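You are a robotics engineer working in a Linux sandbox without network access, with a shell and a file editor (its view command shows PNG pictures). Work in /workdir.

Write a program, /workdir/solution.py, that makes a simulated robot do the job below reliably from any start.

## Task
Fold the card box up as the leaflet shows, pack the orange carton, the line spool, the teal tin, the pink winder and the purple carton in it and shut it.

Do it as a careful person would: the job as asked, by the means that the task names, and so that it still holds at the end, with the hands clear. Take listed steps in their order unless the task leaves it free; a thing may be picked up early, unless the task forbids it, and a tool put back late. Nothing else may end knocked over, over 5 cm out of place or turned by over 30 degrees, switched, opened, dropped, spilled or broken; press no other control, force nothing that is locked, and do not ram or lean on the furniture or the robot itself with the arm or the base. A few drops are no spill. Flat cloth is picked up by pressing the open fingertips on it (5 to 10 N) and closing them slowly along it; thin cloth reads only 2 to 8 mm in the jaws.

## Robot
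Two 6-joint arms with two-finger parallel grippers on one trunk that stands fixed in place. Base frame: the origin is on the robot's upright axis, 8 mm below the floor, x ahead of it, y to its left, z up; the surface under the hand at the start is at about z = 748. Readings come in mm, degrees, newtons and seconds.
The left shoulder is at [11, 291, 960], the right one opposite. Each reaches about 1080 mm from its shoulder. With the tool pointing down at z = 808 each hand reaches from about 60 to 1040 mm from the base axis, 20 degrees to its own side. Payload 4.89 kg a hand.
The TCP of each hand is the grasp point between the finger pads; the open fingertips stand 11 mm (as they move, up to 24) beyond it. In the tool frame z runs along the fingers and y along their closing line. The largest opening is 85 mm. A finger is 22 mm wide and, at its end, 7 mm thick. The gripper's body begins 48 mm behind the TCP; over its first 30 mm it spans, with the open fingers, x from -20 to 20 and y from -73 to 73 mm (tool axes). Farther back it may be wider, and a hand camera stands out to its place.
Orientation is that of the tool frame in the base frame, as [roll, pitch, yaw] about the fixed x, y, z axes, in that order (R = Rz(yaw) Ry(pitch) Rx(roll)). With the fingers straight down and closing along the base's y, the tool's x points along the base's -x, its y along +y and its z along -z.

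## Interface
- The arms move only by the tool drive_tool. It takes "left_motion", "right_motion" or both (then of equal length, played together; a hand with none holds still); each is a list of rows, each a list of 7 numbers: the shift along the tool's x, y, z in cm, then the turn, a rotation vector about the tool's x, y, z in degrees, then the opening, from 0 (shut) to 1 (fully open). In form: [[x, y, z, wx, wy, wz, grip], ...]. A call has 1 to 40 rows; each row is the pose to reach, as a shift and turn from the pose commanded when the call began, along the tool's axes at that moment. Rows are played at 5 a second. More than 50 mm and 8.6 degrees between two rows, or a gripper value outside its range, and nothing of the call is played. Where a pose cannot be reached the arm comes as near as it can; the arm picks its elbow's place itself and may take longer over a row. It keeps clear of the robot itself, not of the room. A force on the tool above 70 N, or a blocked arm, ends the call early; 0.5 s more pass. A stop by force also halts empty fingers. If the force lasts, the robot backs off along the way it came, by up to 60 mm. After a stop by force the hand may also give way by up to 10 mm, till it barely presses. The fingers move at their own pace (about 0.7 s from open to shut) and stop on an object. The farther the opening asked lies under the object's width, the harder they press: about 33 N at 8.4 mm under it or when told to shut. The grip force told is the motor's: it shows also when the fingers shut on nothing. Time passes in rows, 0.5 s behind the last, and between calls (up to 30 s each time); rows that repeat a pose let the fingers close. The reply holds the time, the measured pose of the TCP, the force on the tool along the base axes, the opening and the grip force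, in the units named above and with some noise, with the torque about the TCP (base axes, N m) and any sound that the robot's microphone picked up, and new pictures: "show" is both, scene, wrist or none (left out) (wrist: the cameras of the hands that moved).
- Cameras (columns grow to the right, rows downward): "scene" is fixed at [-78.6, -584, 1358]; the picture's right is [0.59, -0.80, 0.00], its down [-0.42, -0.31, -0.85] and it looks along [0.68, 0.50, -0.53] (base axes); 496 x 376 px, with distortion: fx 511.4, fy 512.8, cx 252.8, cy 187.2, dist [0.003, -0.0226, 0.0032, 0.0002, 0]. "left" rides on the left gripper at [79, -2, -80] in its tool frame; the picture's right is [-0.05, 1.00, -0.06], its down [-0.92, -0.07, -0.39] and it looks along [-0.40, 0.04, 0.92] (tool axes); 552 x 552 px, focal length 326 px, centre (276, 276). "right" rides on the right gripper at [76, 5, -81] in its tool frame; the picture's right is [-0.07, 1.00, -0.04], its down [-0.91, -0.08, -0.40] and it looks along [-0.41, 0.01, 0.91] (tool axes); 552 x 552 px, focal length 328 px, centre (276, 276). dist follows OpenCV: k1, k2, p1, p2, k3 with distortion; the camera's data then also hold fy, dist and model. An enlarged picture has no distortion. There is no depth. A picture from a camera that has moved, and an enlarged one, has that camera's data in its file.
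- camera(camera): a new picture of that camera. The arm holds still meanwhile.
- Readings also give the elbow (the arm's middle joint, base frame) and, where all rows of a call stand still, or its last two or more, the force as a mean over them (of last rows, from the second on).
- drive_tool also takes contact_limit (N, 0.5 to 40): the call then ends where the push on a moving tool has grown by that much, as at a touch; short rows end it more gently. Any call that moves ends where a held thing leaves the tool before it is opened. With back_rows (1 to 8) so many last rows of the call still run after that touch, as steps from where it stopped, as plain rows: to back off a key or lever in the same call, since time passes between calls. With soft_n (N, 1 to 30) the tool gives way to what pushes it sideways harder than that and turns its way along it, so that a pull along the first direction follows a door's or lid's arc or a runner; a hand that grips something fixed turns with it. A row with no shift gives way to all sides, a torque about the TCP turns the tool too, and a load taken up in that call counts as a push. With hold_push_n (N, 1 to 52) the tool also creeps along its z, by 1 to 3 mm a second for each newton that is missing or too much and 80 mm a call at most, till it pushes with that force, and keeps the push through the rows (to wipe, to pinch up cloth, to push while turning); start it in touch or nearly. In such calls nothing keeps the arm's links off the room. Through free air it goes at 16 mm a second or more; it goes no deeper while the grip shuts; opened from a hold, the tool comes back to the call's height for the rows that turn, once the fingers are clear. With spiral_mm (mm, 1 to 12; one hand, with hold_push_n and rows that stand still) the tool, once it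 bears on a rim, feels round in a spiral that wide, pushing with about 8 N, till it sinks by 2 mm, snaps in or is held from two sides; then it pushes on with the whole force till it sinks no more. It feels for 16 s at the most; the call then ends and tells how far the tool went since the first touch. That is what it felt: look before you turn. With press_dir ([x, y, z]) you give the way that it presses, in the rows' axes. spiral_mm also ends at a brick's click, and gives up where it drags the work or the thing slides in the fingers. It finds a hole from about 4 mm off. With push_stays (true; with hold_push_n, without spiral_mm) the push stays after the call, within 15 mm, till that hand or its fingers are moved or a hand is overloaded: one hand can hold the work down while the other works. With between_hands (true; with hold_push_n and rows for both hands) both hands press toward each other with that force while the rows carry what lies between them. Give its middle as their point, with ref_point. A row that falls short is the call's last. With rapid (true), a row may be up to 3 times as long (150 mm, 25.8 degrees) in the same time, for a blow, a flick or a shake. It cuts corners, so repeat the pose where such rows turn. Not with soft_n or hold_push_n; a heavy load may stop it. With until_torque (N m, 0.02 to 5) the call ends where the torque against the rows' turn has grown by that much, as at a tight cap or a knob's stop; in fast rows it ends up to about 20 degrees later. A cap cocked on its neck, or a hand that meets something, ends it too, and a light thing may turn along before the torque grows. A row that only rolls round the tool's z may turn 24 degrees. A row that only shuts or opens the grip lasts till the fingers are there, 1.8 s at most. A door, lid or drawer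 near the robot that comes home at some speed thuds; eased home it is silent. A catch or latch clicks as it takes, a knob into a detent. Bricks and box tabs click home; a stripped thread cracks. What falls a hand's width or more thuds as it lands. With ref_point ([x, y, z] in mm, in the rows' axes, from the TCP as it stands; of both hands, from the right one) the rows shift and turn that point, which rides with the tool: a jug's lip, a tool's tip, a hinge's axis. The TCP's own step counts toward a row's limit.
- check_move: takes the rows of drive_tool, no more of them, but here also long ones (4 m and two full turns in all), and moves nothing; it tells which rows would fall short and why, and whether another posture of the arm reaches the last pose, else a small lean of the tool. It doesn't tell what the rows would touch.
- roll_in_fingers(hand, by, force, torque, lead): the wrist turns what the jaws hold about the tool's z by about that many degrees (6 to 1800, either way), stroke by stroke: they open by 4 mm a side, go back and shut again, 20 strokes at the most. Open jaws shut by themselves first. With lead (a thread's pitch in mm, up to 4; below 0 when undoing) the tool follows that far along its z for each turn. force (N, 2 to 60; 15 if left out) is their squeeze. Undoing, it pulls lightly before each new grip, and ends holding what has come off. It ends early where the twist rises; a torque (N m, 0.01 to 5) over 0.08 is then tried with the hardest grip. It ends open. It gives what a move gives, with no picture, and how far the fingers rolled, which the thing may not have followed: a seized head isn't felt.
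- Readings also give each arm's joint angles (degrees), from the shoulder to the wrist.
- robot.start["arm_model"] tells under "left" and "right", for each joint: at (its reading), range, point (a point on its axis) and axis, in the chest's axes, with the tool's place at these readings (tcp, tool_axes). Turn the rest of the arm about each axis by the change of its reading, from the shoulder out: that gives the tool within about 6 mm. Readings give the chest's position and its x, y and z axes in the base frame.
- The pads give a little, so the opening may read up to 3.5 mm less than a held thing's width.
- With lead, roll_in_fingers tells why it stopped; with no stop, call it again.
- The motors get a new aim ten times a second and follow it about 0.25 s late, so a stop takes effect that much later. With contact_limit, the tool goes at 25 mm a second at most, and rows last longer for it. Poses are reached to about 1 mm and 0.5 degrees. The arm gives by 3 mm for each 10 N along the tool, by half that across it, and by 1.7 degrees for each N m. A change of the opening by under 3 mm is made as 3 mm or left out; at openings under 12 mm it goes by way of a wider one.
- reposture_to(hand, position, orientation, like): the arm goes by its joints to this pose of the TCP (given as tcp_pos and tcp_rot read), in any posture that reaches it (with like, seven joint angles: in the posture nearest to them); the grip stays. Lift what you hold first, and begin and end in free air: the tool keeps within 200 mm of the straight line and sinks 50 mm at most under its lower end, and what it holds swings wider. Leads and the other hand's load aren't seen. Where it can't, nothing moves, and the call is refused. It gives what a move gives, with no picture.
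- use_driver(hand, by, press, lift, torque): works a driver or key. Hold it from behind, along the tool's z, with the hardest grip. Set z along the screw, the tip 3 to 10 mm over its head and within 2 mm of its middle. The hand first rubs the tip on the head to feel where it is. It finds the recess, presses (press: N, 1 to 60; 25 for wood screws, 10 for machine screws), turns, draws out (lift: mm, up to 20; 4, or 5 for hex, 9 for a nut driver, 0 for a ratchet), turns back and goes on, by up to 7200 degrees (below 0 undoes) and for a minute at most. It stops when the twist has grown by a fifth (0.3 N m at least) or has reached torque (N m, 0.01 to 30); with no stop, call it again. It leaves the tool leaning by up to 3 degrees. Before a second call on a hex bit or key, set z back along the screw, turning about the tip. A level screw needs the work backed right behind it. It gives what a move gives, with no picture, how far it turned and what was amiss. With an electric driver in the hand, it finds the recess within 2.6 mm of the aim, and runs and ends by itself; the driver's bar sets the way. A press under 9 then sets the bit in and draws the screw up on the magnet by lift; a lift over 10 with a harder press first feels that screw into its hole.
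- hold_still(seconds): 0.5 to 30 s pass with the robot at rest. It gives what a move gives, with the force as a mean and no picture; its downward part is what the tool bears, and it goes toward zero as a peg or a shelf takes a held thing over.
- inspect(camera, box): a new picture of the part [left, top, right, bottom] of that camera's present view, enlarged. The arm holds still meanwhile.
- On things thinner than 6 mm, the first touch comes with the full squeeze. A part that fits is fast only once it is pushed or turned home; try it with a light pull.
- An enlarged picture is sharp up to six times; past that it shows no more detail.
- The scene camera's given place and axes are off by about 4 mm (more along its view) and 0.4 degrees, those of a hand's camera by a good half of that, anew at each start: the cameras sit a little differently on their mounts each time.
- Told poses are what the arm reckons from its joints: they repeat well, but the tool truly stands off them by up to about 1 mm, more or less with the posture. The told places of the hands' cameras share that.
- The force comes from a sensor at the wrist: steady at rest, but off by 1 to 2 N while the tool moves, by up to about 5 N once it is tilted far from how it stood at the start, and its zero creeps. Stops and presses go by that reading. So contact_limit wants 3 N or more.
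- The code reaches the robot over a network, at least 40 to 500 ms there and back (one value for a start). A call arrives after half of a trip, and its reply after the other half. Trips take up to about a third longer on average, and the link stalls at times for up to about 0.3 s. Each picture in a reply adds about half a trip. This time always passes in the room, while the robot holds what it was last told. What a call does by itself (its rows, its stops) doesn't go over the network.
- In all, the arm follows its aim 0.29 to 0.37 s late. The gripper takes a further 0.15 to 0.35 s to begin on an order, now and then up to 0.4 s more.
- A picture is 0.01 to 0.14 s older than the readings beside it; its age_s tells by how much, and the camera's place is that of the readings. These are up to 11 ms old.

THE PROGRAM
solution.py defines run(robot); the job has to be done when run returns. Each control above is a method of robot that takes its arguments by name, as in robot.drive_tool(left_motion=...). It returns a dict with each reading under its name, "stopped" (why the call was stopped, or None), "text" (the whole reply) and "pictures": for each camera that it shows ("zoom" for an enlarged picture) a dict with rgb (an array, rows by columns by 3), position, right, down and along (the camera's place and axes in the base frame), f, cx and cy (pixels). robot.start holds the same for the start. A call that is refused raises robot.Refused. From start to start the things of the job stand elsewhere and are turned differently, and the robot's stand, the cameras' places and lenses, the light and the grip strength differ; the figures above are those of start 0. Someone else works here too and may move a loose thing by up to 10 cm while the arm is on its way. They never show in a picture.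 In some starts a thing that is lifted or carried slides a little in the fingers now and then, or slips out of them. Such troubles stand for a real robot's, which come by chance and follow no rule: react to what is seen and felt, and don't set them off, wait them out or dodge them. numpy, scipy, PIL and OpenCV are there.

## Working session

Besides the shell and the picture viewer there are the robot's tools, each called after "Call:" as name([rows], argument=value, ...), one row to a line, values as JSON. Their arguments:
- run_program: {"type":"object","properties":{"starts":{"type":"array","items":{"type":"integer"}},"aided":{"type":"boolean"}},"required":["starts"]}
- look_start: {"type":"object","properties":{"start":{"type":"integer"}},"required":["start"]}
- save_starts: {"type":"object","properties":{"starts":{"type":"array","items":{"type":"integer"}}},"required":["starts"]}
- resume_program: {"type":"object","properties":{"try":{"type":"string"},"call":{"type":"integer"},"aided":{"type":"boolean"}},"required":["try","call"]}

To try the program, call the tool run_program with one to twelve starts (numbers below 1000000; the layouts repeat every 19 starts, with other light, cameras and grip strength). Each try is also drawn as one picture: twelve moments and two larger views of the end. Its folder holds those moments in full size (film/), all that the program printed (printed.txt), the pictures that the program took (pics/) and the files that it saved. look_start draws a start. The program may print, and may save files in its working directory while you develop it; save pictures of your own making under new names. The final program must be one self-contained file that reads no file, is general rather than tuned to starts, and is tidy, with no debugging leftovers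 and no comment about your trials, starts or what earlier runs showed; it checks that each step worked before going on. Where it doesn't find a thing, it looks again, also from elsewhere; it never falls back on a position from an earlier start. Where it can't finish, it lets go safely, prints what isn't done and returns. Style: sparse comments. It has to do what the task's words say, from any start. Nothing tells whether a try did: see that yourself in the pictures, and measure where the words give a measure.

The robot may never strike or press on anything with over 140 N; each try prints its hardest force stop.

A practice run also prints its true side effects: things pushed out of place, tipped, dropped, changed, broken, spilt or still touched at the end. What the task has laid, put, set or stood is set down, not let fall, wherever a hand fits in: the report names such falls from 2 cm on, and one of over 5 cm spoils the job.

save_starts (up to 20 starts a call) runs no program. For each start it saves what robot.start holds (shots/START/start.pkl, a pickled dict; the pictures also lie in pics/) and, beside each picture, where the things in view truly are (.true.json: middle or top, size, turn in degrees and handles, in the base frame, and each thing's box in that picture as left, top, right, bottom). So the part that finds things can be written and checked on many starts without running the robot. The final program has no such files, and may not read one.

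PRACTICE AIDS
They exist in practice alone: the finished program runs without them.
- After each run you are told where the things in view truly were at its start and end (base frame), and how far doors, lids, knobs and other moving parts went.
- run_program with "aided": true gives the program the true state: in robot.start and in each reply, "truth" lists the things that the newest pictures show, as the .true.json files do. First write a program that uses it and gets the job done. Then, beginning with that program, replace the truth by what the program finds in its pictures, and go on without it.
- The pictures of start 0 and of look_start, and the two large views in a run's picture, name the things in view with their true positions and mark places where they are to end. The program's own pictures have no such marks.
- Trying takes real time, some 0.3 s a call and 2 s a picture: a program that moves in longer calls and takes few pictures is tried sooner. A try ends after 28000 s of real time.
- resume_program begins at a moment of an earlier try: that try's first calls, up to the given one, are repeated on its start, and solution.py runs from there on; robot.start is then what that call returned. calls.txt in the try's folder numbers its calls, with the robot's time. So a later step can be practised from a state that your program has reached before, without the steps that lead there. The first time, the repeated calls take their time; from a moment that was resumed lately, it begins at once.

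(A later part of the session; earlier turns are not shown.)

Call:
run_program(starts=[5,3,7,0], aided=true)

```text
start 5: the program ran to its end; ended at 810 s after 261 calls; force stops 0; side effects: none; picture: runs/036_start5/film.png
truly, at the start (base frame, mm): card box middle [687.0, -49.0, 732.0], turned -75.0 degrees; orange carton middle [507.0, -216.0, 741.0], turned -52.0 degrees; card box inside top [689.0, -49.0, 733.0], turned -75.0 degrees; line spool middle [610.0, -377.0, 740.0], turned 57.0 degrees; teal tin middle [593.0, -284.0, 740.0], turned 132.0 degrees; pink winder middle [693.0, 177.0, 739.0], turned -156.0 degrees; purple carton middle [900.0, 110.0, 740.0], turned -117.0 degrees; card box left front ear middle [582.0, 37.0, 732.0], turned to 0.0 degrees (shut 90.0, open 0.0); card box left side middle [658.0, 58.0, 732.0], turned to 0.0 degrees (shut 90.0, open 0.0); card box left back ear middle [733.0, 78.0, 732.0], turned to 0.0 degrees (shut 90.0, open 0.0); card box wall top middle [590.0, -75.0, 732.0], turned to -0.0 degrees (shut 90.0, open 0.0); card box front wall middle [612.0, -70.0, 732.0], turned to -0.0 degrees (shut 90.0, open 0.0); card box inner wall middle [569.0, -81.0, 732.0], turned to 0.0 degrees (shut 90.0, open 0.0); card box right front ear middle [640.0, -176.0, 732.0], turned to 0.0 degrees (shut 90.0, open 0.0); card box back wall middle [763.0, -28.0, 732.0], turned to -0.0 degrees (shut 90.0, open 0.0); card box left lid wing middle [809.0, 89.0, 732.0], turned to 0.0 degrees (shut 90.0, open 0.0)
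truly, at the end (base frame, mm): card box middle [772.0, -108.0, 732.0], turned 45.0 degrees; orange carton middle [507.0, -216.0, 741.0], turned -52.0 degrees; card box inside top [770.0, -107.0, 733.0], turned 45.0 degrees; line spool middle [610.0, -377.0, 740.0], turned 57.0 degrees; teal tin middle [593.0, -284.0, 740.0], turned 132.0 degrees; pink winder middle [679.0, 228.0, 739.0], turned -156.0 degrees; purple carton middle [870.0, 193.0, 740.0], turned -116.0 degrees; card box right side middle [836.0, -44.0, 751.0], turned to 90.3 degrees (shut 90.0, open 0.0); card box right lid wing middle [742.0, 41.0, 800.0], turned to 99.2 degrees (shut 90.0, open 0.0); card box right back ear middle [783.0, -21.0, 750.0], turned to 93.6 degrees (shut 90.0, open 0.0); card box right front ear middle [859.0, -100.0, 750.0], turned to 89.5 degrees (shut 90.0, open 0.0); card box wall top middle [811.0, -148.0, 770.0], turned to 87.8 degrees (shut 90.0, open 0.0); card box inner wall middle [808.0, -145.0, 751.0], turned to 91.1 degrees (shut 90.0, open 0.0); card box lid middle [678.0, -14.0, 787.0], turned to 0.1 degrees (shut 90.0, open 0.0); card box front wall middle [813.0, -150.0, 751.0], turned to 89.2 degrees (shut 90.0, open 0.0); card box back wall middle [719.0, -56.0, 743.0], turned to 37.1 degrees (shut 90.0, open 0.0)
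truly, parts that move: card box left front ear turns from 90 (shut) to 0 (open) degrees: 0 at the start, -68.4 to 168.9 on the way, 89.5 at the end; card box left side turns from 90 (shut) to 0 (open) degrees: 0 at the start, 0 to 157.2 on the way, 88.9 at the end; card box left back ear turns from 90 (shut) to 0 (open) degrees: 0 at the start, -68.3 to 169.2 on the way, 94.4 at the end; card box wall top turns from 90 (shut) to 0 (open) degrees: -0 at the start, -0 to 97.1 on the way, 87.8 at the end; card box front wall turns from 90 (shut) to 0 (open) degrees: -0 at the start, -0.1 to 91.7 on the way, 89.2 at the end; card box inner wall turns from 90 (shut) to 0 (open) degrees: 0 at the start, 0 to 103.7 on the way, 91.1 at the end; card box right front ear turns from 90 (shut) to 0 (open) degrees: 0 at the start, -70.1 to 168.1 on the way, 89.5 at the end; card box back wall turns from 90 (shut) to 0 (open) degrees: -0 at the start, -0.1 to 90.4 on the way, 37.1 at the end
missed 206 raise_back () a pose is out of reach
missed 256 raise_back () a pose is out of reach
missed 261 raise_back () a pose is out of reach
ENDED in step 7 SystemError('too many')
t=810 BW=37 FW=89 IW=91 LBE=94 LFE=89 LLW=97 LS=88 LF=72 RBE=93 RFE=89 RLW=99 RS=90 WT=87

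start 3: the program ran to its end; ended at 863 s after 309 calls; force stops 0; side effects: none; picture: runs/036_start3/film.png
truly, at the start (base frame, mm): card box middle [577.0, -115.0, 742.0], turned -3.0 degrees; orange carton middle [764.0, 285.0, 752.0], turned 30.0 degrees; card box inside top [577.0, -113.0, 744.0], turned -3.0 degrees; line spool middle [430.0, 151.0, 750.0], turned 115.0 degrees; teal tin middle [782.0, -93.0, 751.0], turned 168.0 degrees; pink winder middle [626.0, -313.0, 750.0], turned -75.0 degrees; purple carton middle [769.0, -201.0, 751.0], turned -73.0 degrees; card box inner wall middle [571.0, -237.0, 742.0], turned to 0.0 degrees (shut 90.0, open 0.0); card box wall top middle [572.0, -215.0, 742.0], turned to -0.0 degrees (shut 90.0, open 0.0); card box front wall middle [573.0, -193.0, 742.0], turned to -0.0 degrees (shut 90.0, open 0.0); card box left front ear middle [463.0, -189.0, 742.0], turned to 0.0 degrees (shut 90.0, open 0.0); card box right front ear middle [684.0, -199.0, 742.0], turned to 0.0 degrees (shut 90.0, open 0.0); card box lid flap middle [587.0, 105.0, 742.0], turned to 0.0 degrees (shut 90.0, open 0.0); card box left lid wing middle [483.0, 43.0, 742.0], turned to 0.0 degrees (shut 90.0, open 0.0); card box lid middle [584.0, 36.0, 742.0], turned to -0.0 degrees (shut 90.0, open 0.0); card box left side middle [466.0, -110.0, 742.0], turned to 0.0 degrees (shut 90.0, open 0.0)
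truly, at the end (base frame, mm): card box inside top [613.0, -145.0, 744.0], turned -10.0 degrees; card box wall top middle [602.0, -202.0, 781.0], turned to 87.5 degrees (shut 90.0, open 0.0); card box front wall middle [602.0, -205.0, 762.0], turned to 89.2 degrees (shut 90.0, open 0.0); card box inner wall middle [603.0, -198.0, 762.0], turned to 91.4 degrees (shut 90.0, open 0.0); card box lid flap middle [604.0, -193.0, 763.0], turned to 84.6 degrees (shut 90.0, open 0.0); card box lid middle [614.0, -139.0, 779.0], turned to 94.7 degrees (shut 90.0, open 0.0); card box right lid wing middle [698.0, -157.0, 765.0], turned to 93.1 degrees (shut 90.0, open 0.0); card box right side middle [702.0, -163.0, 762.0], turned to 89.5 degrees (shut 90.0, open 0.0); card box left lid wing middle [528.0, -126.0, 765.0], turned to 92.1 degrees (shut 90.0, open 0.0); card box left side middle [522.0, -130.0, 762.0], turned to 90.0 degrees (shut 90.0, open 0.0); card box back wall middle [623.0, -87.0, 762.0], turned to 86.8 degrees (shut 90.0, open 0.0)
truly, parts that move: card box inner wall turns from 90 (shut) to 0 (open) degrees: 0 at the start, 0 to 105.7 on the way, 91.4 at the end; card box wall top turns from 90 (shut) to 0 (open) degrees: -0 at the start, -0 to 97.1 on the way, 87.5 at the end; card box front wall turns from 90 (shut) to 0 (open) degrees: -0 at the start, -0.1 to 91.7 on the way, 89.2 at the end; card box left front ear turns from 90 (shut) to 0 (open) degrees: 0 at the start, -66.8 to 169.3 on the way, 89.5 at the end; card box right front ear turns from 90 (shut) to 0 (open) degrees: 0 at the start, -71 to 166.7 on the way, 89.5 at the end; card box lid flap turns from 90 (shut) to 0 (open) degrees: 0 at the start, 0 to 110.8 on the way, 84.6 at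 the end; card box left lid wing turns from 90 (shut) to 0 (open) degrees: 0 at the start, 0 to 162.1 on the way, 92.1 at the end; card box lid turns from 90 (shut) to 0 (open) degrees: -0 at the start, -0.1 to 94.7 on the way, 94.7 at the end
finished
t=863 BW=86 FW=89 IW=91 LBE=89 LFE=89 LLW=92 LS=90 LID=94 LF=84 RBE=89 RFE=89 RLW=93 RS=89 WT=87

start 7: the program ran to its end; ended at 1097 s after 353 calls; force stops 0; side effects: none; picture: runs/036_start7/film.png
truly, at the start (base frame, mm): card box middle [790.0, 29.0, 738.0], turned -63.0 degrees; orange carton middle [685.0, -252.0, 746.0], turned -99.0 degrees; card box inside top [792.0, 30.0, 739.0], turned -63.0 degrees; line spool middle [748.0, -161.0, 745.0], turned -39.0 degrees; teal tin middle [717.0, 291.0, 746.0], turned -31.0 degrees; pink winder middle [854.0, 273.0, 746.0], turned -115.0 degrees; purple carton middle [850.0, -132.0, 747.0], turned 174.0 degrees; card box right front ear middle [770.0, -105.0, 738.0], turned to 0.0 degrees (shut 90.0, open 0.0); card box inner wall middle [681.0, -26.0, 738.0], turned to 0.0 degrees (shut 90.0, open 0.0); card box wall top middle [701.0, -17.0, 738.0], turned to -0.0 degrees (shut 90.0, open 0.0); card box front wall middle [720.0, -6.0, 738.0], turned to -0.0 degrees (shut 90.0, open 0.0); card box left side middle [740.0, 128.0, 738.0], turned to 0.0 degrees (shut 90.0, open 0.0); card box right side middle [840.0, -70.0, 738.0], turned to 0.0 degrees (shut 90.0, open 0.0); card box left front ear middle [670.0, 92.0, 738.0], turned to 0.0 degrees (shut 90.0, open 0.0); card box left back ear middle [810.0, 162.0, 738.0], turned to 0.0 degrees (shut 90.0, open 0.0); card box left lid wing middle [882.0, 188.0, 738.0], turned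 to 0.0 degrees (shut 90.0, open 0.0)
truly, at the end (base frame, mm): card box middle [710.0, -108.0, 738.0], turned -12.0 degrees; orange carton middle [681.0, -74.0, 749.0], turned -6.0 degrees; card box inside top [710.0, -106.0, 739.0], turned -12.0 degrees; line spool middle [651.0, -108.0, 748.0], turned 5.0 degrees; teal tin middle [696.0, -116.0, 749.0], turned 70.0 degrees; pink winder middle [769.0, -124.0, 749.0], turned -13.0 degrees; purple carton middle [735.0, -124.0, 750.0], turned -103.0 degrees; card box lid flap middle [720.0, -61.0, 886.0], turned to -1.2 degrees (shut 90.0, open 0.0); card box lid middle [724.0, -42.0, 820.0], turned to 53.4 degrees (shut 90.0, open 0.0); card box right lid wing middle [805.0, -74.0, 819.0], turned to 93.2 degrees (shut 90.0, open 0.0); card box left lid wing middle [636.0, -38.0, 819.0], turned to 93.0 degrees (shut 90.0, open 0.0); card box wall top middle [698.0, -163.0, 776.0], turned to 88.0 degrees (shut 90.0, open 0.0); card box front wall middle [697.0, -166.0, 757.0], turned to 89.2 degrees (shut 90.0, open 0.0); card box right side middle [799.0, -127.0, 757.0], turned to 89.9 degrees (shut 90.0, open 0.0); card box right back ear middle [789.0, -68.0, 757.0], turned to 90.2 degrees (shut 90.0, open 0.0); card box left side middle [620.0, -89.0, 757.0], turned to 89.5 degrees (shut 90.0, open 0.0)
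truly, parts that move: card box right front ear turns from 90 (shut) to 0 (open) degrees: 0 at the start, -68.1 to 158.9 on the way, 89.5 at the end; card box inner wall turns from 90 (shut) to 0 (open) degrees: 0 at the start, 0 to 109.3 on the way, 90.9 at the end; card box wall top turns from 90 (shut) to 0 (open) degrees: -0 at the start, -0 to 97.4 on the way, 88 at the end; card box front wall turns from 90 (shut) to 0 (open) degrees: -0 at the start, -0 to 91.5 on the way, 89.2 at the end; card box left side turns from 90 (shut) to 0 (open) degrees: 0 at the start, 0 to 155.9 on the way, 89.5 at the end; card box right side turns from 90 (shut) to 0 (open) degrees: 0 at the start, 0 to 157.2 on the way, 89.9 at the end; card box left front ear turns from 90 (shut) to 0 (open) degrees: 0 at the start, -64.2 to 168.5 on the way, 89.5 at the end; card box left back ear turns from 90 (shut) to 0 (open) degrees: 0 at the start, -64.2 to 168.7 on the way, 89.8 at the end
missed 241 pack ('orange carton',) nothing is in the fingers
missed 347 shut () the box is not to be seen
missed 353 shut () the box is not to be seen
ENDED in step 13 SystemError('too many')
t=1097 BW=52 FW=89 IW=90 LBE=89 LFE=89 LLW=93 LS=89 LID=53 LF=-1 RBE=90 RFE=89 RLW=93 RS=89 WT=88

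start 0: the program ran to its end; ended at 568 s after 213 calls; force stops 0; side effects: none; picture: runs/036_start0/film.png
truly, at the start (base frame, mm): card box middle [528.0, -104.0, 749.0], turned -115.0 degrees; orange carton middle [741.0, 33.0, 758.0], turned -52.0 degrees; card box inside top [529.0, -104.0, 751.0], turned -115.0 degrees; line spool middle [491.0, -358.0, 756.0], turned 98.0 degrees; teal tin middle [441.0, -260.0, 758.0], turned -56.0 degrees; pink winder middle [697.0, -350.0, 757.0], turned 174.0 degrees; purple carton middle [472.0, 95.0, 757.0], turned 112.0 degrees; card box right back ear middle [552.0, -236.0, 749.0], turned to 0.0 degrees (shut 90.0, open 0.0); card box right lid wing middle [626.0, -259.0, 749.0], turned to 0.0 degrees (shut 90.0, open 0.0); card box left front ear middle [501.0, 30.0, 749.0], turned to 0.0 degrees (shut 90.0, open 0.0); card box right side middle [482.0, -204.0, 749.0], turned to 0.0 degrees (shut 90.0, open 0.0); card box left side middle [574.0, -3.0, 749.0], turned to 0.0 degrees (shut 90.0, open 0.0); card box left back ear middle [644.0, -35.0, 749.0], turned to 0.0 degrees (shut 90.0, open 0.0); card box right front ear middle [410.0, -171.0, 749.0], turned to 0.0 degrees (shut 90.0, open 0.0); card box front wall middle [456.0, -71.0, 749.0], turned to -0.0 degrees (shut 90.0, open 0.0); card box wall top middle [436.0, -62.0, 749.0], turned to -0.0 degrees (shut 90.0, open 0.0)
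truly, at the end (base frame, mm): card box middle [652.0, -187.0, 749.0], turned 45.0 degrees; orange carton middle [785.0, 67.0, 758.0], turned -53.0 degrees; card box inside top [651.0, -186.0, 751.0], turned 45.0 degrees; line spool middle [490.0, -378.0, 756.0], turned 98.0 degrees; teal tin middle [569.0, -389.0, 758.0], turned -56.0 degrees; pink winder middle [701.0, -369.0, 757.0], turned 174.0 degrees; purple carton middle [460.0, 117.0, 757.0], turned 112.0 degrees; card box right lid wing middle [617.0, -9.0, 772.0], turned to 0.3 degrees (shut 90.0, open 0.0); card box lid flap middle [500.0, -34.0, 788.0], turned to 0.1 degrees (shut 90.0, open 0.0); card box wall top middle [692.0, -226.0, 787.0], turned to 88.8 degrees (shut 90.0, open 0.0); card box left side middle [588.0, -251.0, 768.0], turned to 90.8 degrees (shut 90.0, open 0.0); card box left back ear middle [565.0, -198.0, 768.0], turned to 94.1 degrees (shut 90.0, open 0.0); card box inner wall middle [689.0, -224.0, 769.0], turned to 90.1 degrees (shut 90.0, open 0.0); card box front wall middle [694.0, -229.0, 768.0], turned to 89.2 degrees (shut 90.0, open 0.0); card box lid middle [547.0, -82.0, 771.0], turned to -0.0 degrees (shut 90.0, open 0.0); card box right back ear middle [662.0, -99.0, 767.0], turned to 92.5 degrees (shut 90.0, open 0.0)
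truly, parts that move: card box right back ear turns from 90 (shut) to 0 (open) degrees: 0 at the start, -70.1 to 166.4 on the way, 92.5 at the end; card box right lid wing turns from 90 (shut) to 0 (open) degrees: 0 at the start, 0 to 0.3 on the way, 0.3 at the end; card box left front ear turns from 90 (shut) to 0 (open) degrees: 0 at the start, -70.3 to 168.6 on the way, 89.5 at the end; card box right side turns from 90 (shut) to 0 (open) degrees: 0 at the start, 0 to 157.8 on the way, 92 at the end; card box left side turns from 90 (shut) to 0 (open) degrees: 0 at the start, 0 to 157.8 on the way, 90.8 at the end; card box left back ear turns from 90 (shut) to 0 (open) degrees: 0 at the start, -70.3 to 169.1 on the way, 94.1 at the end; card box right front ear turns from 90 (shut) to 0 (open) degrees: 0 at the start, -70.1 to 167.8 on the way, 89.5 at the end; card box front wall turns from 90 (shut) to 0 (open) degrees: -0 at the start, -0 to 91.7 on the way, 89.2 at the end
missed 197 raise_back () stopped in row 15 (right hand): the held thing left the tool; the commanded pose is now th
missed 207 raise_back () the box is not to be seen
missed 213 raise_back () the box is not to be seen
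ENDED in step 7 SystemError('too many')
t=568 BW=13 FW=89 IW=90 LBE=94 LFE=89 LS=90 RBE=92 RFE=89 RS=92 WT=88
```

```bash
cd /workdir; grep -A1 "^206" runs/036_start5/log.txt | cut -c1-250; ./cl 036_start0 195 201 200; echo; ./cl 036_start7 236 243 150; grep "things\|fit\|angle" runs/036_start7/log.txt | tail -42 | cut -c1-170 | grep -v "things $"
```

```text
206 t644 travel<look<look_down L[90.6,10.9,135.6] F[-0,1,-2] w30.1/0 | BW=38 FW=89 IW=91 RBE=93 RFE=89 RLW=95 RS=89 WT=87 box[2,-11,2] 0.3 tilt0
   ! left hand out of reach, approached as far as the arm can: row 2 (row 2: joint 3 at its end (1 is at the shoulder); short by 11.0 mm and 0.0 degrees)
195 lower l[34.7,151.3,6.2] F[-5,5,42] w32.4/8 R[-91.5,14.5,12.4] F[-0,-1,0] w29.9/0
196 pinch l[34.8,151.2,6.2] F[-5,5,42] w32.4/7 R[-91.1,15.2,12.5] F[1,1,0] w2.8/28
197 raise_back l[34.7,151.3,6.7] F[-0,1,7] w30.4/1 R[-91.3,58.4,46.3] F[-1,0,-0]
   ! stopped in row 15 (right hand): the held thing left the tool; the commanded pose is now the measured one
   MISSED 197 raise_back () stopped in row 15 (right hand): the held thing left the tool; the commanded pose is now the measured one
198 retreat l[34.7,151.3,6.8] F[-0,1,6] w30.4/1 R[-91.3,58.5,47.4] F[-0,0,-0] w8.1/0
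199 retreat R[-91.8,59.2,153.0] F[-1,0,-1] w8.1/0
200 retreat L[35.1,151.5,7.9] F[0,-1,1] w38.0/0
201 retreat L[35.0,151.3,147.4] F[-0,-1,1] w38.0/0

236 grasp R[265.0,-1.1,45.9] F[0,-1,1] w47.1/0
237 lower R[264.9,-1.5,7.3] F[0,-0,1] w46.7/0
238 grasp R[265.0,-1.5,6.6] F[0,-0,0] w23.2/0
239 grasp R[265.2,-1.5,7.3] F[1,-0,0] w19.4/0
240 grasp R[265.2,-1.5,7.2] F[0,-0,1] w15.2/0
241 carry R[265.0,-1.4,54.4] F[0,-1,-0] w15.2/0
   MISSED 241 pack ('orange carton',) nothing is in the fingers
242 retreat R[265.0,-1.4,54.6] F[0,-1,-0] w23.2/0
243 retreat R[264.8,-1.6,146.6] F[0,-1,0] w23.2/0
   fit True like 0.99/0.64 at 756,-40,737 350 back 0 err -0.2,0.2,-0.0
   fit True like 0.99/0.73 at 757,-39,737 350 back 0 err 0.5,-0.3,-0.2
   fit True like 0.99/0.73 at 784,-53,737 405 back 0 err 0.3,-0.8,0.2
   fit True like 0.62/0.62 at 792,-60,737 404 back 39 err 0.6,1.0,0.8
   angle ('wing', 1) 95
   angle ('wing', -1) 95
   angle flap 0
   fit True like 0.83/0.63 at 648,5,737 270 back 40 err -0.4,1.6,0.1
   fit True like 0.86/0.64 at 650,5,737 270 back 39 err 0.3,0.5,0.1
   things oran[-33,34,57 y0 e1,-2]
   fit True like 0.86/0.65 at 649,4,737 270 back 39 err -0.6,1.0,0.0
   things oran[-35,36,12 y0 e1,-0]
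   things oran[-35,36,12 y0 unseen]
   things oran[-35,36,12 y0 unseen] line[-49,-11,57 TILT1 e0,-1]
   fit True like 0.84/0.64 at 648,5,737 270 back 39 err 0.0,1.6,0.1
   things oran[-34,36,12 y0 e0,0] line[-49,-11,11 e1,0]
   things oran[-34,36,12 y0 unseen] line[-49,-11,11 unseen]
   things oran[-34,36,12 y0 unseen] line[-49,-11,11 unseen] teal[16,-11,55 e0,-1]
   fit True like 0.72/0.61 at 650,5,737 270 back 40 err 0.2,0.5,0.1
   things oran[-34,34,12 y0 e0,1] line[-49,-12,11 e0,1] teal[16,-13,12 e0,1]
   fit True like 0.86/0.65 at 649,6,737 270 back 39 err 0.5,0.8,0.2
   things oran[-34,35,12 y0 e-0,1] line[-55,-12,11 e-0,1] teal[-10,-10,12 e-1,1]
   things oran[-34,35,12 y0 unseen] line[-55,-12,11 unseen] teal[-10,-10,12 unseen]
   things oran[-34,35,12 y0 unseen] line[-55,-12,11 unseen] teal[-10,-10,12 unseen] pink[63,-0,57 y0 e-0,0]
   fit True like 0.83/0.63 at 649,5,737 270 back 39 err 0.6,0.7,0.2
   things oran[-34,35,12 y0 e1,1] line[-56,-13,11 e1,1] teal[-11,-10,12 e0,1] pink[63,2,12 y0 e0,0]
   things oran[-34,35,12 y0 unseen] line[-56,-13,11 unseen] teal[-11,-10,12 unseen] pink[63,2,12 y0 unseen]
   things oran[-34,35,12 y0 unseen] line[-56,-13,11 unseen] teal[-11,-10,12 unseen] pink[63,2,12 y0 unseen] purp[30,-7,56 y0 TILT2 e2,-1]
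   fit True like 0.83/0.65 at 648,4,737 270 back 39 err -0.3,1.5,0.0
   things oran[-35,35,12 y0 e1,0] line[-57,-12,11 e1,1] teal[-12,-9,12 e1,-0] pink[62,3,12 y0 e1,-0] purp[28,-7,13 y0 e0,-0]
   fit True like 0.85/0.62 at 715,-74,737 350 back 39 err 0.2,0.2,0.4
   things oran[-35,35,12 y0 e1,0] line[-57,-12,11 e0,1] teal[-12,-11,12 e1,1] pink[62,-3,12 y0 e-0,0] purp[27,-10,13 y0 e1,1]
   fit False like 0.01/0.09 at 715,-74,737 350 back 90 err 1.4,-34.2,-1.6
   fit False like 0.12/0.16 at 715,-74,737 350 back 90 err 1.4,-34.2,-1.6
   fit False like 0.03/0.09 at 715,-74,737 350 back 90 err 1.4,-34.2,-1.6
   fit False like 0.11/0.18 at 715,-74,737 350 back 90 err 1.4,-34.2,-1.6
```

```bash
cd /workdir && ./cl 036_start7 323 336 200 | sed -E 's/ (FW|IW|WT|LFE|RFE|LLW|RLW)=(8[5-9]|9[0-4])//g'; echo; ./cl 036_start3 289 305 200 | sed -E 's/ (FW|IW|WT|LFE|RFE|LLW|RLW)=(8[5-9]|9[0-4])//g'; for s in 3 7; do grep "prise" runs/036_start$s/log.txt | grep -v travel | awk 'NR%4==2||NR%4==3' | sed -E 's/ [lr]\[[^]]*\] F\[[^]]*\] w[^ ]*//; s/ t[0-9]+ [a-z_<]+//; s/ w[^ ]*//' | paste - -; done
```

```text
323 shut L[-0.8,70.1,128.2] F[1,3,0] r[0.3,-58.6,39.8] F[-4,-2,19] | LID=6 box[-0,1,1] 0.4
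324 shut L[-0.9,15.7,74.3] F[3,2,3] r[0.4,-58.7,39.8] F[-4,-2,19] | BW=90 LID=53 box[-0,1,1] 0.4
325 shut L[0.9,103.1,42.0] F[-2,12,13] r[0.4,-58.6,39.8] F[-3,-3,19] | BW=40 LID=39 LF=-2 box[-0,1,1] 0.4
326 shut L[0.3,62.7,44.4] F[-0,8,8] r[0.5,-58.9,39.6] F[-3,-3,18] | BW=91 LBE=109 LID=31 RBE=109 box[0,0,1] 0.4
327 shut L[0.6,58.6,40.7] F[-3,6,22] r[0.5,-58.9,39.6] F[-3,-3,17] | BW=91 LID=56 LF=-8 RBE=110 box[0,0,1] 0.4
328 shut l[1.0,58.4,40.7] F[-1,4,22] R[0.7,-39.3,123.4] F[-1,-0,1] | BW=91 LID=57 LF=-8 RBE=110 box[1,0,1] 0.4
329 shut l[1.3,58.2,40.3] F[-0,3,20] R[0.2,-59.5,86.1] F[-1,-0,2] | BW=91 LID=71 LF=-8 RBE=109 box[1,0,1] 0.4
330 shut l[1.5,58.4,40.0] F[0,3,20] R[0.1,-56.0,67.0] F[-1,-0,2] | BW=91 LID=78 LF=-8 RBE=109 box[1,0,1] 0.4
331 shut l[1.6,58.3,39.8] F[1,3,20] R[0.5,-57.5,49.7] F[0,0,2] | BW=91 LID=86 LF=-8 RBE=108 box[1,0,1] 0.4
332 shut l[1.6,58.6,39.9] F[2,3,19] R[0.0,-57.9,43.8] F[-5,-2,23] | BW=91 LID=86 LF=11 RBE=100 box[1,0,1] 0.4
333 shut L[-0.9,0.0,68.5] F[2,2,0] r[0.1,-57.8,43.7] F[-6,-2,24] | BW=91 LID=86 LF=11 box[1,0,1] 0.4
334 shut L[-0.6,0.5,54.4] F[1,1,1] r[0.1,-57.8,43.7] F[-6,-2,24] | BW=91 LID=86 LF=11 box[1,0,1] 0.4
335 shut R[-0.1,-91.6,57.2] F[-1,0,1] | BW=89 LID=81 LF=2 box[1,-1,1] 0.4
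336 shut L[-0.2,-0.9,47.6] F[1,3,9] | BW=90 LID=87 RBE=95 box[1,-1,1] 0.4

289 shut L[-0.4,15.6,74.9] F[-1,3,1] r[0.5,-59.5,39.3] F[-2,-3,20] | BW=90 LID=52 LF=58 box[-0,1,1] 0.3
290 shut L[-0.5,99.0,36.4] F[-1,2,-2] r[0.6,-59.5,39.3] F[-2,-4,20] | BW=49 LID=23 LF=58 box[-0,1,1] 0.3
291 shut L[-0.2,61.9,44.4] F[-3,6,4] r[0.6,-59.5,39.3] F[-1,-4,20] | BW=90 LID=37 LF=58 RBE=93 box[-0,1,1] 0.3
292 shut L[-0.2,58.1,41.1] F[-7,7,17] r[0.6,-59.6,39.3] F[-1,-4,19] | BW=91 LID=57 LF=58 RBE=98 box[-0,1,1] 0.3
293 shut l[0.3,57.9,41.0] F[-6,5,18] R[-0.3,-39.2,122.9] F[-0,-0,0] | BW=91 LBE=98 LID=57 LF=58 RBE=99 box[1,1,1] 0.3
294 shut l[0.4,57.7,40.9] F[-4,5,17] R[-0.1,-60.0,86.1] F[1,-1,1] | BW=91 LBE=98 LID=58 LF=58 RBE=99 box[1,1,1] 0.3
295 shut l[0.7,57.7,40.6] F[-4,5,17] R[-0.4,-57.2,66.5] F[-0,-5,2] | BW=90 LBE=94 LID=65 LF=93 RBE=94 box[1,1,1] 0.3
296 shut l[0.7,58.1,40.3] F[-3,6,17] R[-0.2,-59.2,50.0] F[-0,-5,2] | BW=90 LBE=94 LID=75 LF=96 RBE=94 box[1,1,1] 0.3
297 shut l[0.7,58.7,40.6] F[-2,6,16] R[-0.2,-58.7,40.3] F[-4,-7,18] | BW=89 LID=80 LF=98 RBE=94 box[1,1,1] 0.3
298 shut L[-0.6,0.2,68.7] F[-1,2,-2] r[-0.1,-58.3,40.3] F[-5,-5,18] | BW=85 LID=84 LF=90 box[1,1,1] 0.3
299 shut L[-0.7,0.4,55.4] F[-1,2,-2] r[-0.0,-58.2,40.3] F[-5,-4,18] | BW=85 LID=84 LF=90 box[1,1,1] 0.3
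300 shut R[-0.2,-91.4,57.5] F[-0,-0,-0] | BW=85 LID=84 LF=89 box[1,1,1] 0.3
301 shut L[-0.4,-1.5,44.8] F[-1,2,1] | BW=86 LID=94 LF=84 box[1,1,1] 0.3
302 travel R[11.0,-204.2,168.8] F[0,0,-0]
303 shut L[-0.5,-47.6,70.2] F[-1,2,-2] | LID=94 LF=84 box[1,1,1] 0.3
304 shut L[-0.4,-49.5,43.6] F[-1,2,-1] | LID=94 LF=84 box[1,1,1] 0.3
305 shut L[-0.1,-47.4,70.1] F[-1,2,-2] | LID=94 LF=84 box[1,1,1] 0.3
40 L[-139.4,0.2,0.3] F[-17,0,4] lean 0.1,-1.2	41 L[-118.4,0.2,32.4] F[-14,5,14] lean 0.2,-2.0
61 R[140.1,0.6,0.2] F[21,-0,2] lean -0.1,0.9	62 R[119.4,1.2,34.0] F[13,-2,16] lean 0.1,1.9
117 R[-0.4,-151.3,0.1] F[-1,-18,5] lean 0.8,0.1	118 R[0.6,-135.1,32.1] F[-1,-13,9] lean 1.3,-0.1
167 R[-127.6,158.1,0.2] F[-22,-0,7] lean -0.1,-0.9	168 R[-109.8,157.6,27.1] F[-13,1,18] lean -0.3,-2.2
179 L[128.7,157.0,0.8] F[20,-0,-1] lean -0.0,1.0	180 L[113.7,157.3,26.5] F[12,2,10] lean -0.0,1.6
187 L[31.7,242.4,0.4] F[3,25,9] lean -1.6,-0.2	188 L[32.3,225.5,23.9] F[5,21,18] lean -2.8,-0.4
64 L[-139.0,1.1,0.3] F[-16,1,3] lean -0.1,-1.3	65 L[-117.5,1.7,33.6] F[-12,0,14] lean 0.0,-2.1
85 R[141.1,0.7,0.3] F[20,-0,2] lean 0.0,1.3	86 R[120.7,1.2,33.9] F[12,-4,13] lean 0.0,2.2
141 R[1.6,-151.9,0.1] F[-1,-19,6] lean 0.7,0.1	142 R[1.6,-133.7,30.4] F[0,-9,5] lean 1.5,-0.0
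192 R[-127.4,158.1,0.2] F[-24,1,10] lean -0.2,-0.9	193 R[-108.9,157.6,27.0] F[-15,0,17] lean -0.3,-2.3
204 L[131.2,157.6,1.9] F[23,-0,1] lean -0.4,1.0	205 L[114.7,157.7,27.2] F[10,3,10] lean -0.2,2.0
212 L[31.7,241.5,0.2] F[5,22,6] lean -2.0,-0.2	213 L[30.7,219.3,17.2] F[0,0,1] lean -3.4,0.0
```

View /workdir/runs/036_start3/film.png

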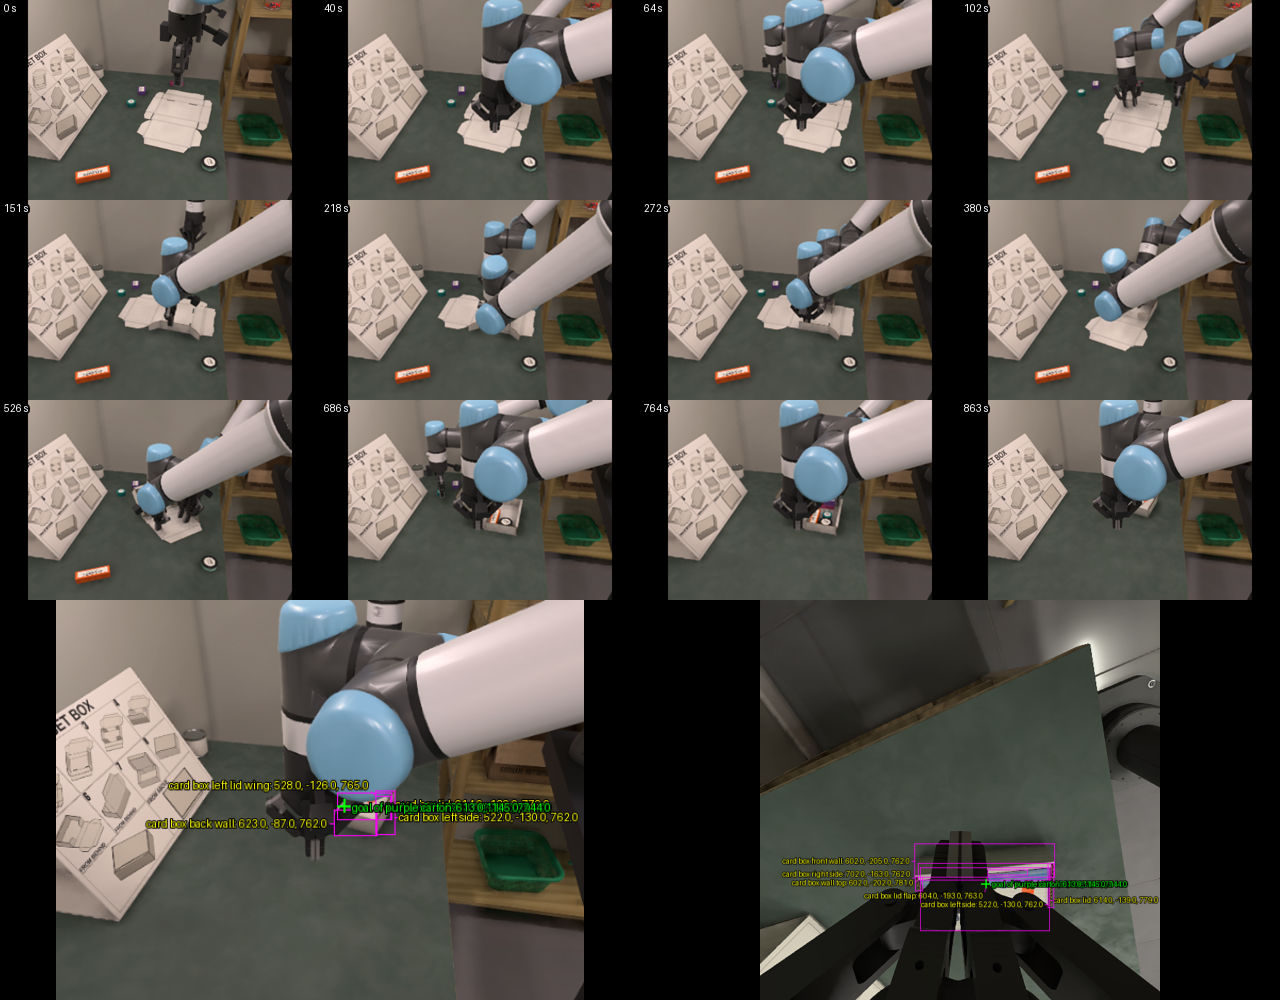

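```bash
cd /workdir && ls && wc -l base.py see.py things.py job.py dev.py && cat base.py
```

```text
__pycache__
avg.npy
base.py
cal.pkl
cl
data.py
dev.py
fa.py
job.py
lg
mk
mont.py
old
ov.py
pics
runs
see.py
shots
solution.py
start0
t.py
things.py
tl.py
tm.py
tt.py
v
vw.py
zm
  197 base.py
  222 see.py
  122 things.py
  613 job.py
   98 dev.py
 1252 total
"""Folds the card box, packs five things in it and shuts it. Lengths are in mm, angles in degrees."""
from collections import namedtuple
from itertools import product

import cv2
import numpy as np
from scipy.optimize import least_squares
from scipy.spatial.transform import Rotation as Rot

LEFT, RIGHT = HANDS = ("left", "right")
SIGN = {LEFT: 1, RIGHT: -1}
OTHER = {LEFT: RIGHT, RIGHT: LEFT}
BASES = {h: np.array([60.0, 420 * s, 960]) for h, s in SIGN.items()}
DOWN = np.diag([-1.0, 1.0, -1.0])
X, Y, Z = np.eye(3)
norm = np.linalg.norm


class Missed(Exception):
    """A step did not come out as meant."""


def expect(condition, complaint):
    if not condition:
        raise Missed(complaint)


def vec(*a):
    return np.array(a, float)


def rot(axis, deg):
    return Rot.from_rotvec(vec(*axis) * deg, degrees=True).as_matrix()


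def rz(deg):
    return rot(Z, deg)


def sin(deg):
    return np.sin(np.radians(deg))


def cos(deg):
    return np.cos(np.radians(deg))


def wrap(deg, period=360):
    return (deg + period / 2) % period - period / 2


def reach(width):
    """How far the fingertips stand beyond the TCP at this opening."""
    return np.sqrt(57.2 ** 2 - (max(width, 0.0) / 2 - 5.2) ** 2) - 33.0


def tip(p, R, width=0.0):
    """The pose that puts the point between the fingertips at p."""
    return vec(*p) - R[:, 2] * reach(width), R, width


def tool(camera, lean=0.0):
    """Fingers down with the camera at a bearing, the wrist then leant toward the camera's side."""
    return rot([-sin(camera), cos(camera), 0], lean) @ rz(camera - 180) @ DOWN


def split(R):
    """A tool's lean, as a rotation vector, and its camera's bearing within the wrist's range."""
    axis = np.cross(-Z, R[:, 2])
    lean = axis / max(norm(axis), 1e-9) * np.degrees(np.arctan2(norm(axis), -R[2, 2]))
    x = Rot.from_rotvec(-lean, degrees=True).apply(R[:, 0])
    return vec(*lean[:2], np.degrees(np.arctan2(x[1], x[0])) % 360)


def blend(a, b, t):
    u, v, bearing = split(a[1]) * (1 - t) + split(b[1]) * t
    return a[0] + (b[0] - a[0]) * t, rot([u, v, 0], 1) @ tool(bearing), b[2]


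def stretch(hand, pose):
    """The span that the upper arm and the forearm have to bridge."""
    p, R, _ = pose
    s = SIGN[hand]
    wrist = p - 242 * R[:, 2] - BASES[hand]
    heading = np.degrees(np.arctan2(wrist[1], wrist[0]) + s * np.arcsin(min(1, 134 / norm(wrist[:2]))))
    across = vec(-sin(heading), cos(heading), 0)
    link = np.cross(R[:, 2], across)
    return norm(wrist + s * 134 * across - 100 * link / norm(link))


def reaches(hand, pose):
    return stretch(hand, pose) < 790 and abs(split(pose[1])[2] - 180 + 18 * SIGN[hand]) <= 128


class Frame:
    def __init__(self, origin, yaw):
        self.o, self.yaw, self.R = vec(*origin), yaw, rz(yaw)

    def point(self, p):
        return self.o + np.asarray(p, float) @ self.R.T

    def local(self, p):
        return (np.asarray(p, float) - self.o) @ self.R

    def tip(self, p, R, width=0.0):
        return tip(self.point(p), self.R @ R, width)


class Arms:
    """Drives the hands through poses: TCP, tool axes and opening."""

    def __init__(self, robot):
        self.robot, self.last = robot, robot.start
        self.table, self.headroom = 742.0, 170
        self.offset = {h: np.zeros(3) for h in HANDS}
        self.mount = {h: np.zeros(6) for h in HANDS}
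        self.cmd = {h: (*self.pose(h), self.width(h)) for h in HANDS}

    def pose(self, h):
        R = Rot.from_euler("xyz", self.last[h + "_tcp_rot"], degrees=True).as_matrix()
        return vec(*self.last[h + "_tcp_pos"]) - self.offset[h], R

    def width(self, h):
        return self.last[h + "_gripper_width"]

    def force(self, h):
        return vec(*self.last[h + "_contact_force"])

    def fingertip(self, h):
        p, R = self.pose(h)
        return p + R[:, 2] * reach(self.width(h))

    def sync(self, hands):
        for h in hands:
            self.cmd[h] = (*self.pose(h), self.cmd[h][2])

    def drive(self, paths, step=45.0, wait=0, **options):
        """Play the hands' paths together; tell whether a touch that was asked for ended them."""
        paths = {h: [self.cmd[h], *path, *path[-1:] * wait] for h, path in paths.items()}
        marks = list(zip(*paths.values()))
        rows = []
        for before, after in zip(marks, marks[1:]):
            legs = list(zip(before, after))
            count = int(max(max(norm(b[0] - a[0]) / step, norm(split(b[1]) - split(a[1])) / 8) for a, b in legs)) + 1
            rows += [[blend(a, b, (k + 1) / count) for a, b in legs] for k in range(count)]
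        for first in range(0, len(rows), 40):
            poses = dict(zip(paths, zip(*rows[first:first + 40])))
            motions = {h + "_motion": [self.row(h, *pose) for pose in poses[h]] for h in paths}
            self.last = self.robot.drive_tool(**motions, **options)
            self.cmd.update({h: poses[h][-1] for h in paths})
            if self.last["stopped"]:
                self.sync(HANDS)
                expect("as was asked" in self.last["stopped"], self.last["stopped"])
                return True
            if "out of reach" in self.last["text"]:
                self.sync(paths)
                raise Missed("a pose is out of reach")
        return False

    def row(self, h, p, R, width):
        p0, R0, _ = self.cmd[h]
        turn = Rot.from_matrix(R0.T @ R).as_rotvec(degrees=True)
        return np.r_[(p - p0) @ R0 / 10, turn, np.clip(width / 85, 0, 1)].tolist()

    def move(self, h, *poses, **options):
        return self.drive({h: poses}, **options)

    def lower(self, h, pose):
        """Go where nothing should be in the way."""
        expect(not self.move(h, pose, step=5, contact_limit=9), "the fingers met something")

    def travel(self, goals, **options):
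        """Bring empty hands to poses in free air, passing over the box."""
        def high(p, R, width):
            return vec(*p[:2], max(p[2], self.table + self.headroom)), R, width

        self.drive({h: [high(*self.cmd[h]), high(*goal), goal] for h, goal in goals.items()}, wait=1, **options)
        self.sync(goals)

    def look(self, goals):
        """Views from these poses, or from as near them as the arms reach."""
        for h, (p, R, width) in goals.items():
            while stretch(h, (p, R, width)) > 790 and p[0] > 300:
                p = p - 5 * X
            goals[h] = p, R, width
        self.travel(goals, show="wrist")
        return [self.view(h) for h in goals]

    def view(self, h):
        return View(self.last["pictures"][h], self.pose(h), self.mount[h], self.offset[h])

    def release(self, h, by=60):
        p, R, width = self.cmd[h]
        self.move(h, (p + by * Z, R, width + 25), step=8)

    def pause(self, seconds):
        self.last = self.robot.hold_still(seconds=seconds)
```

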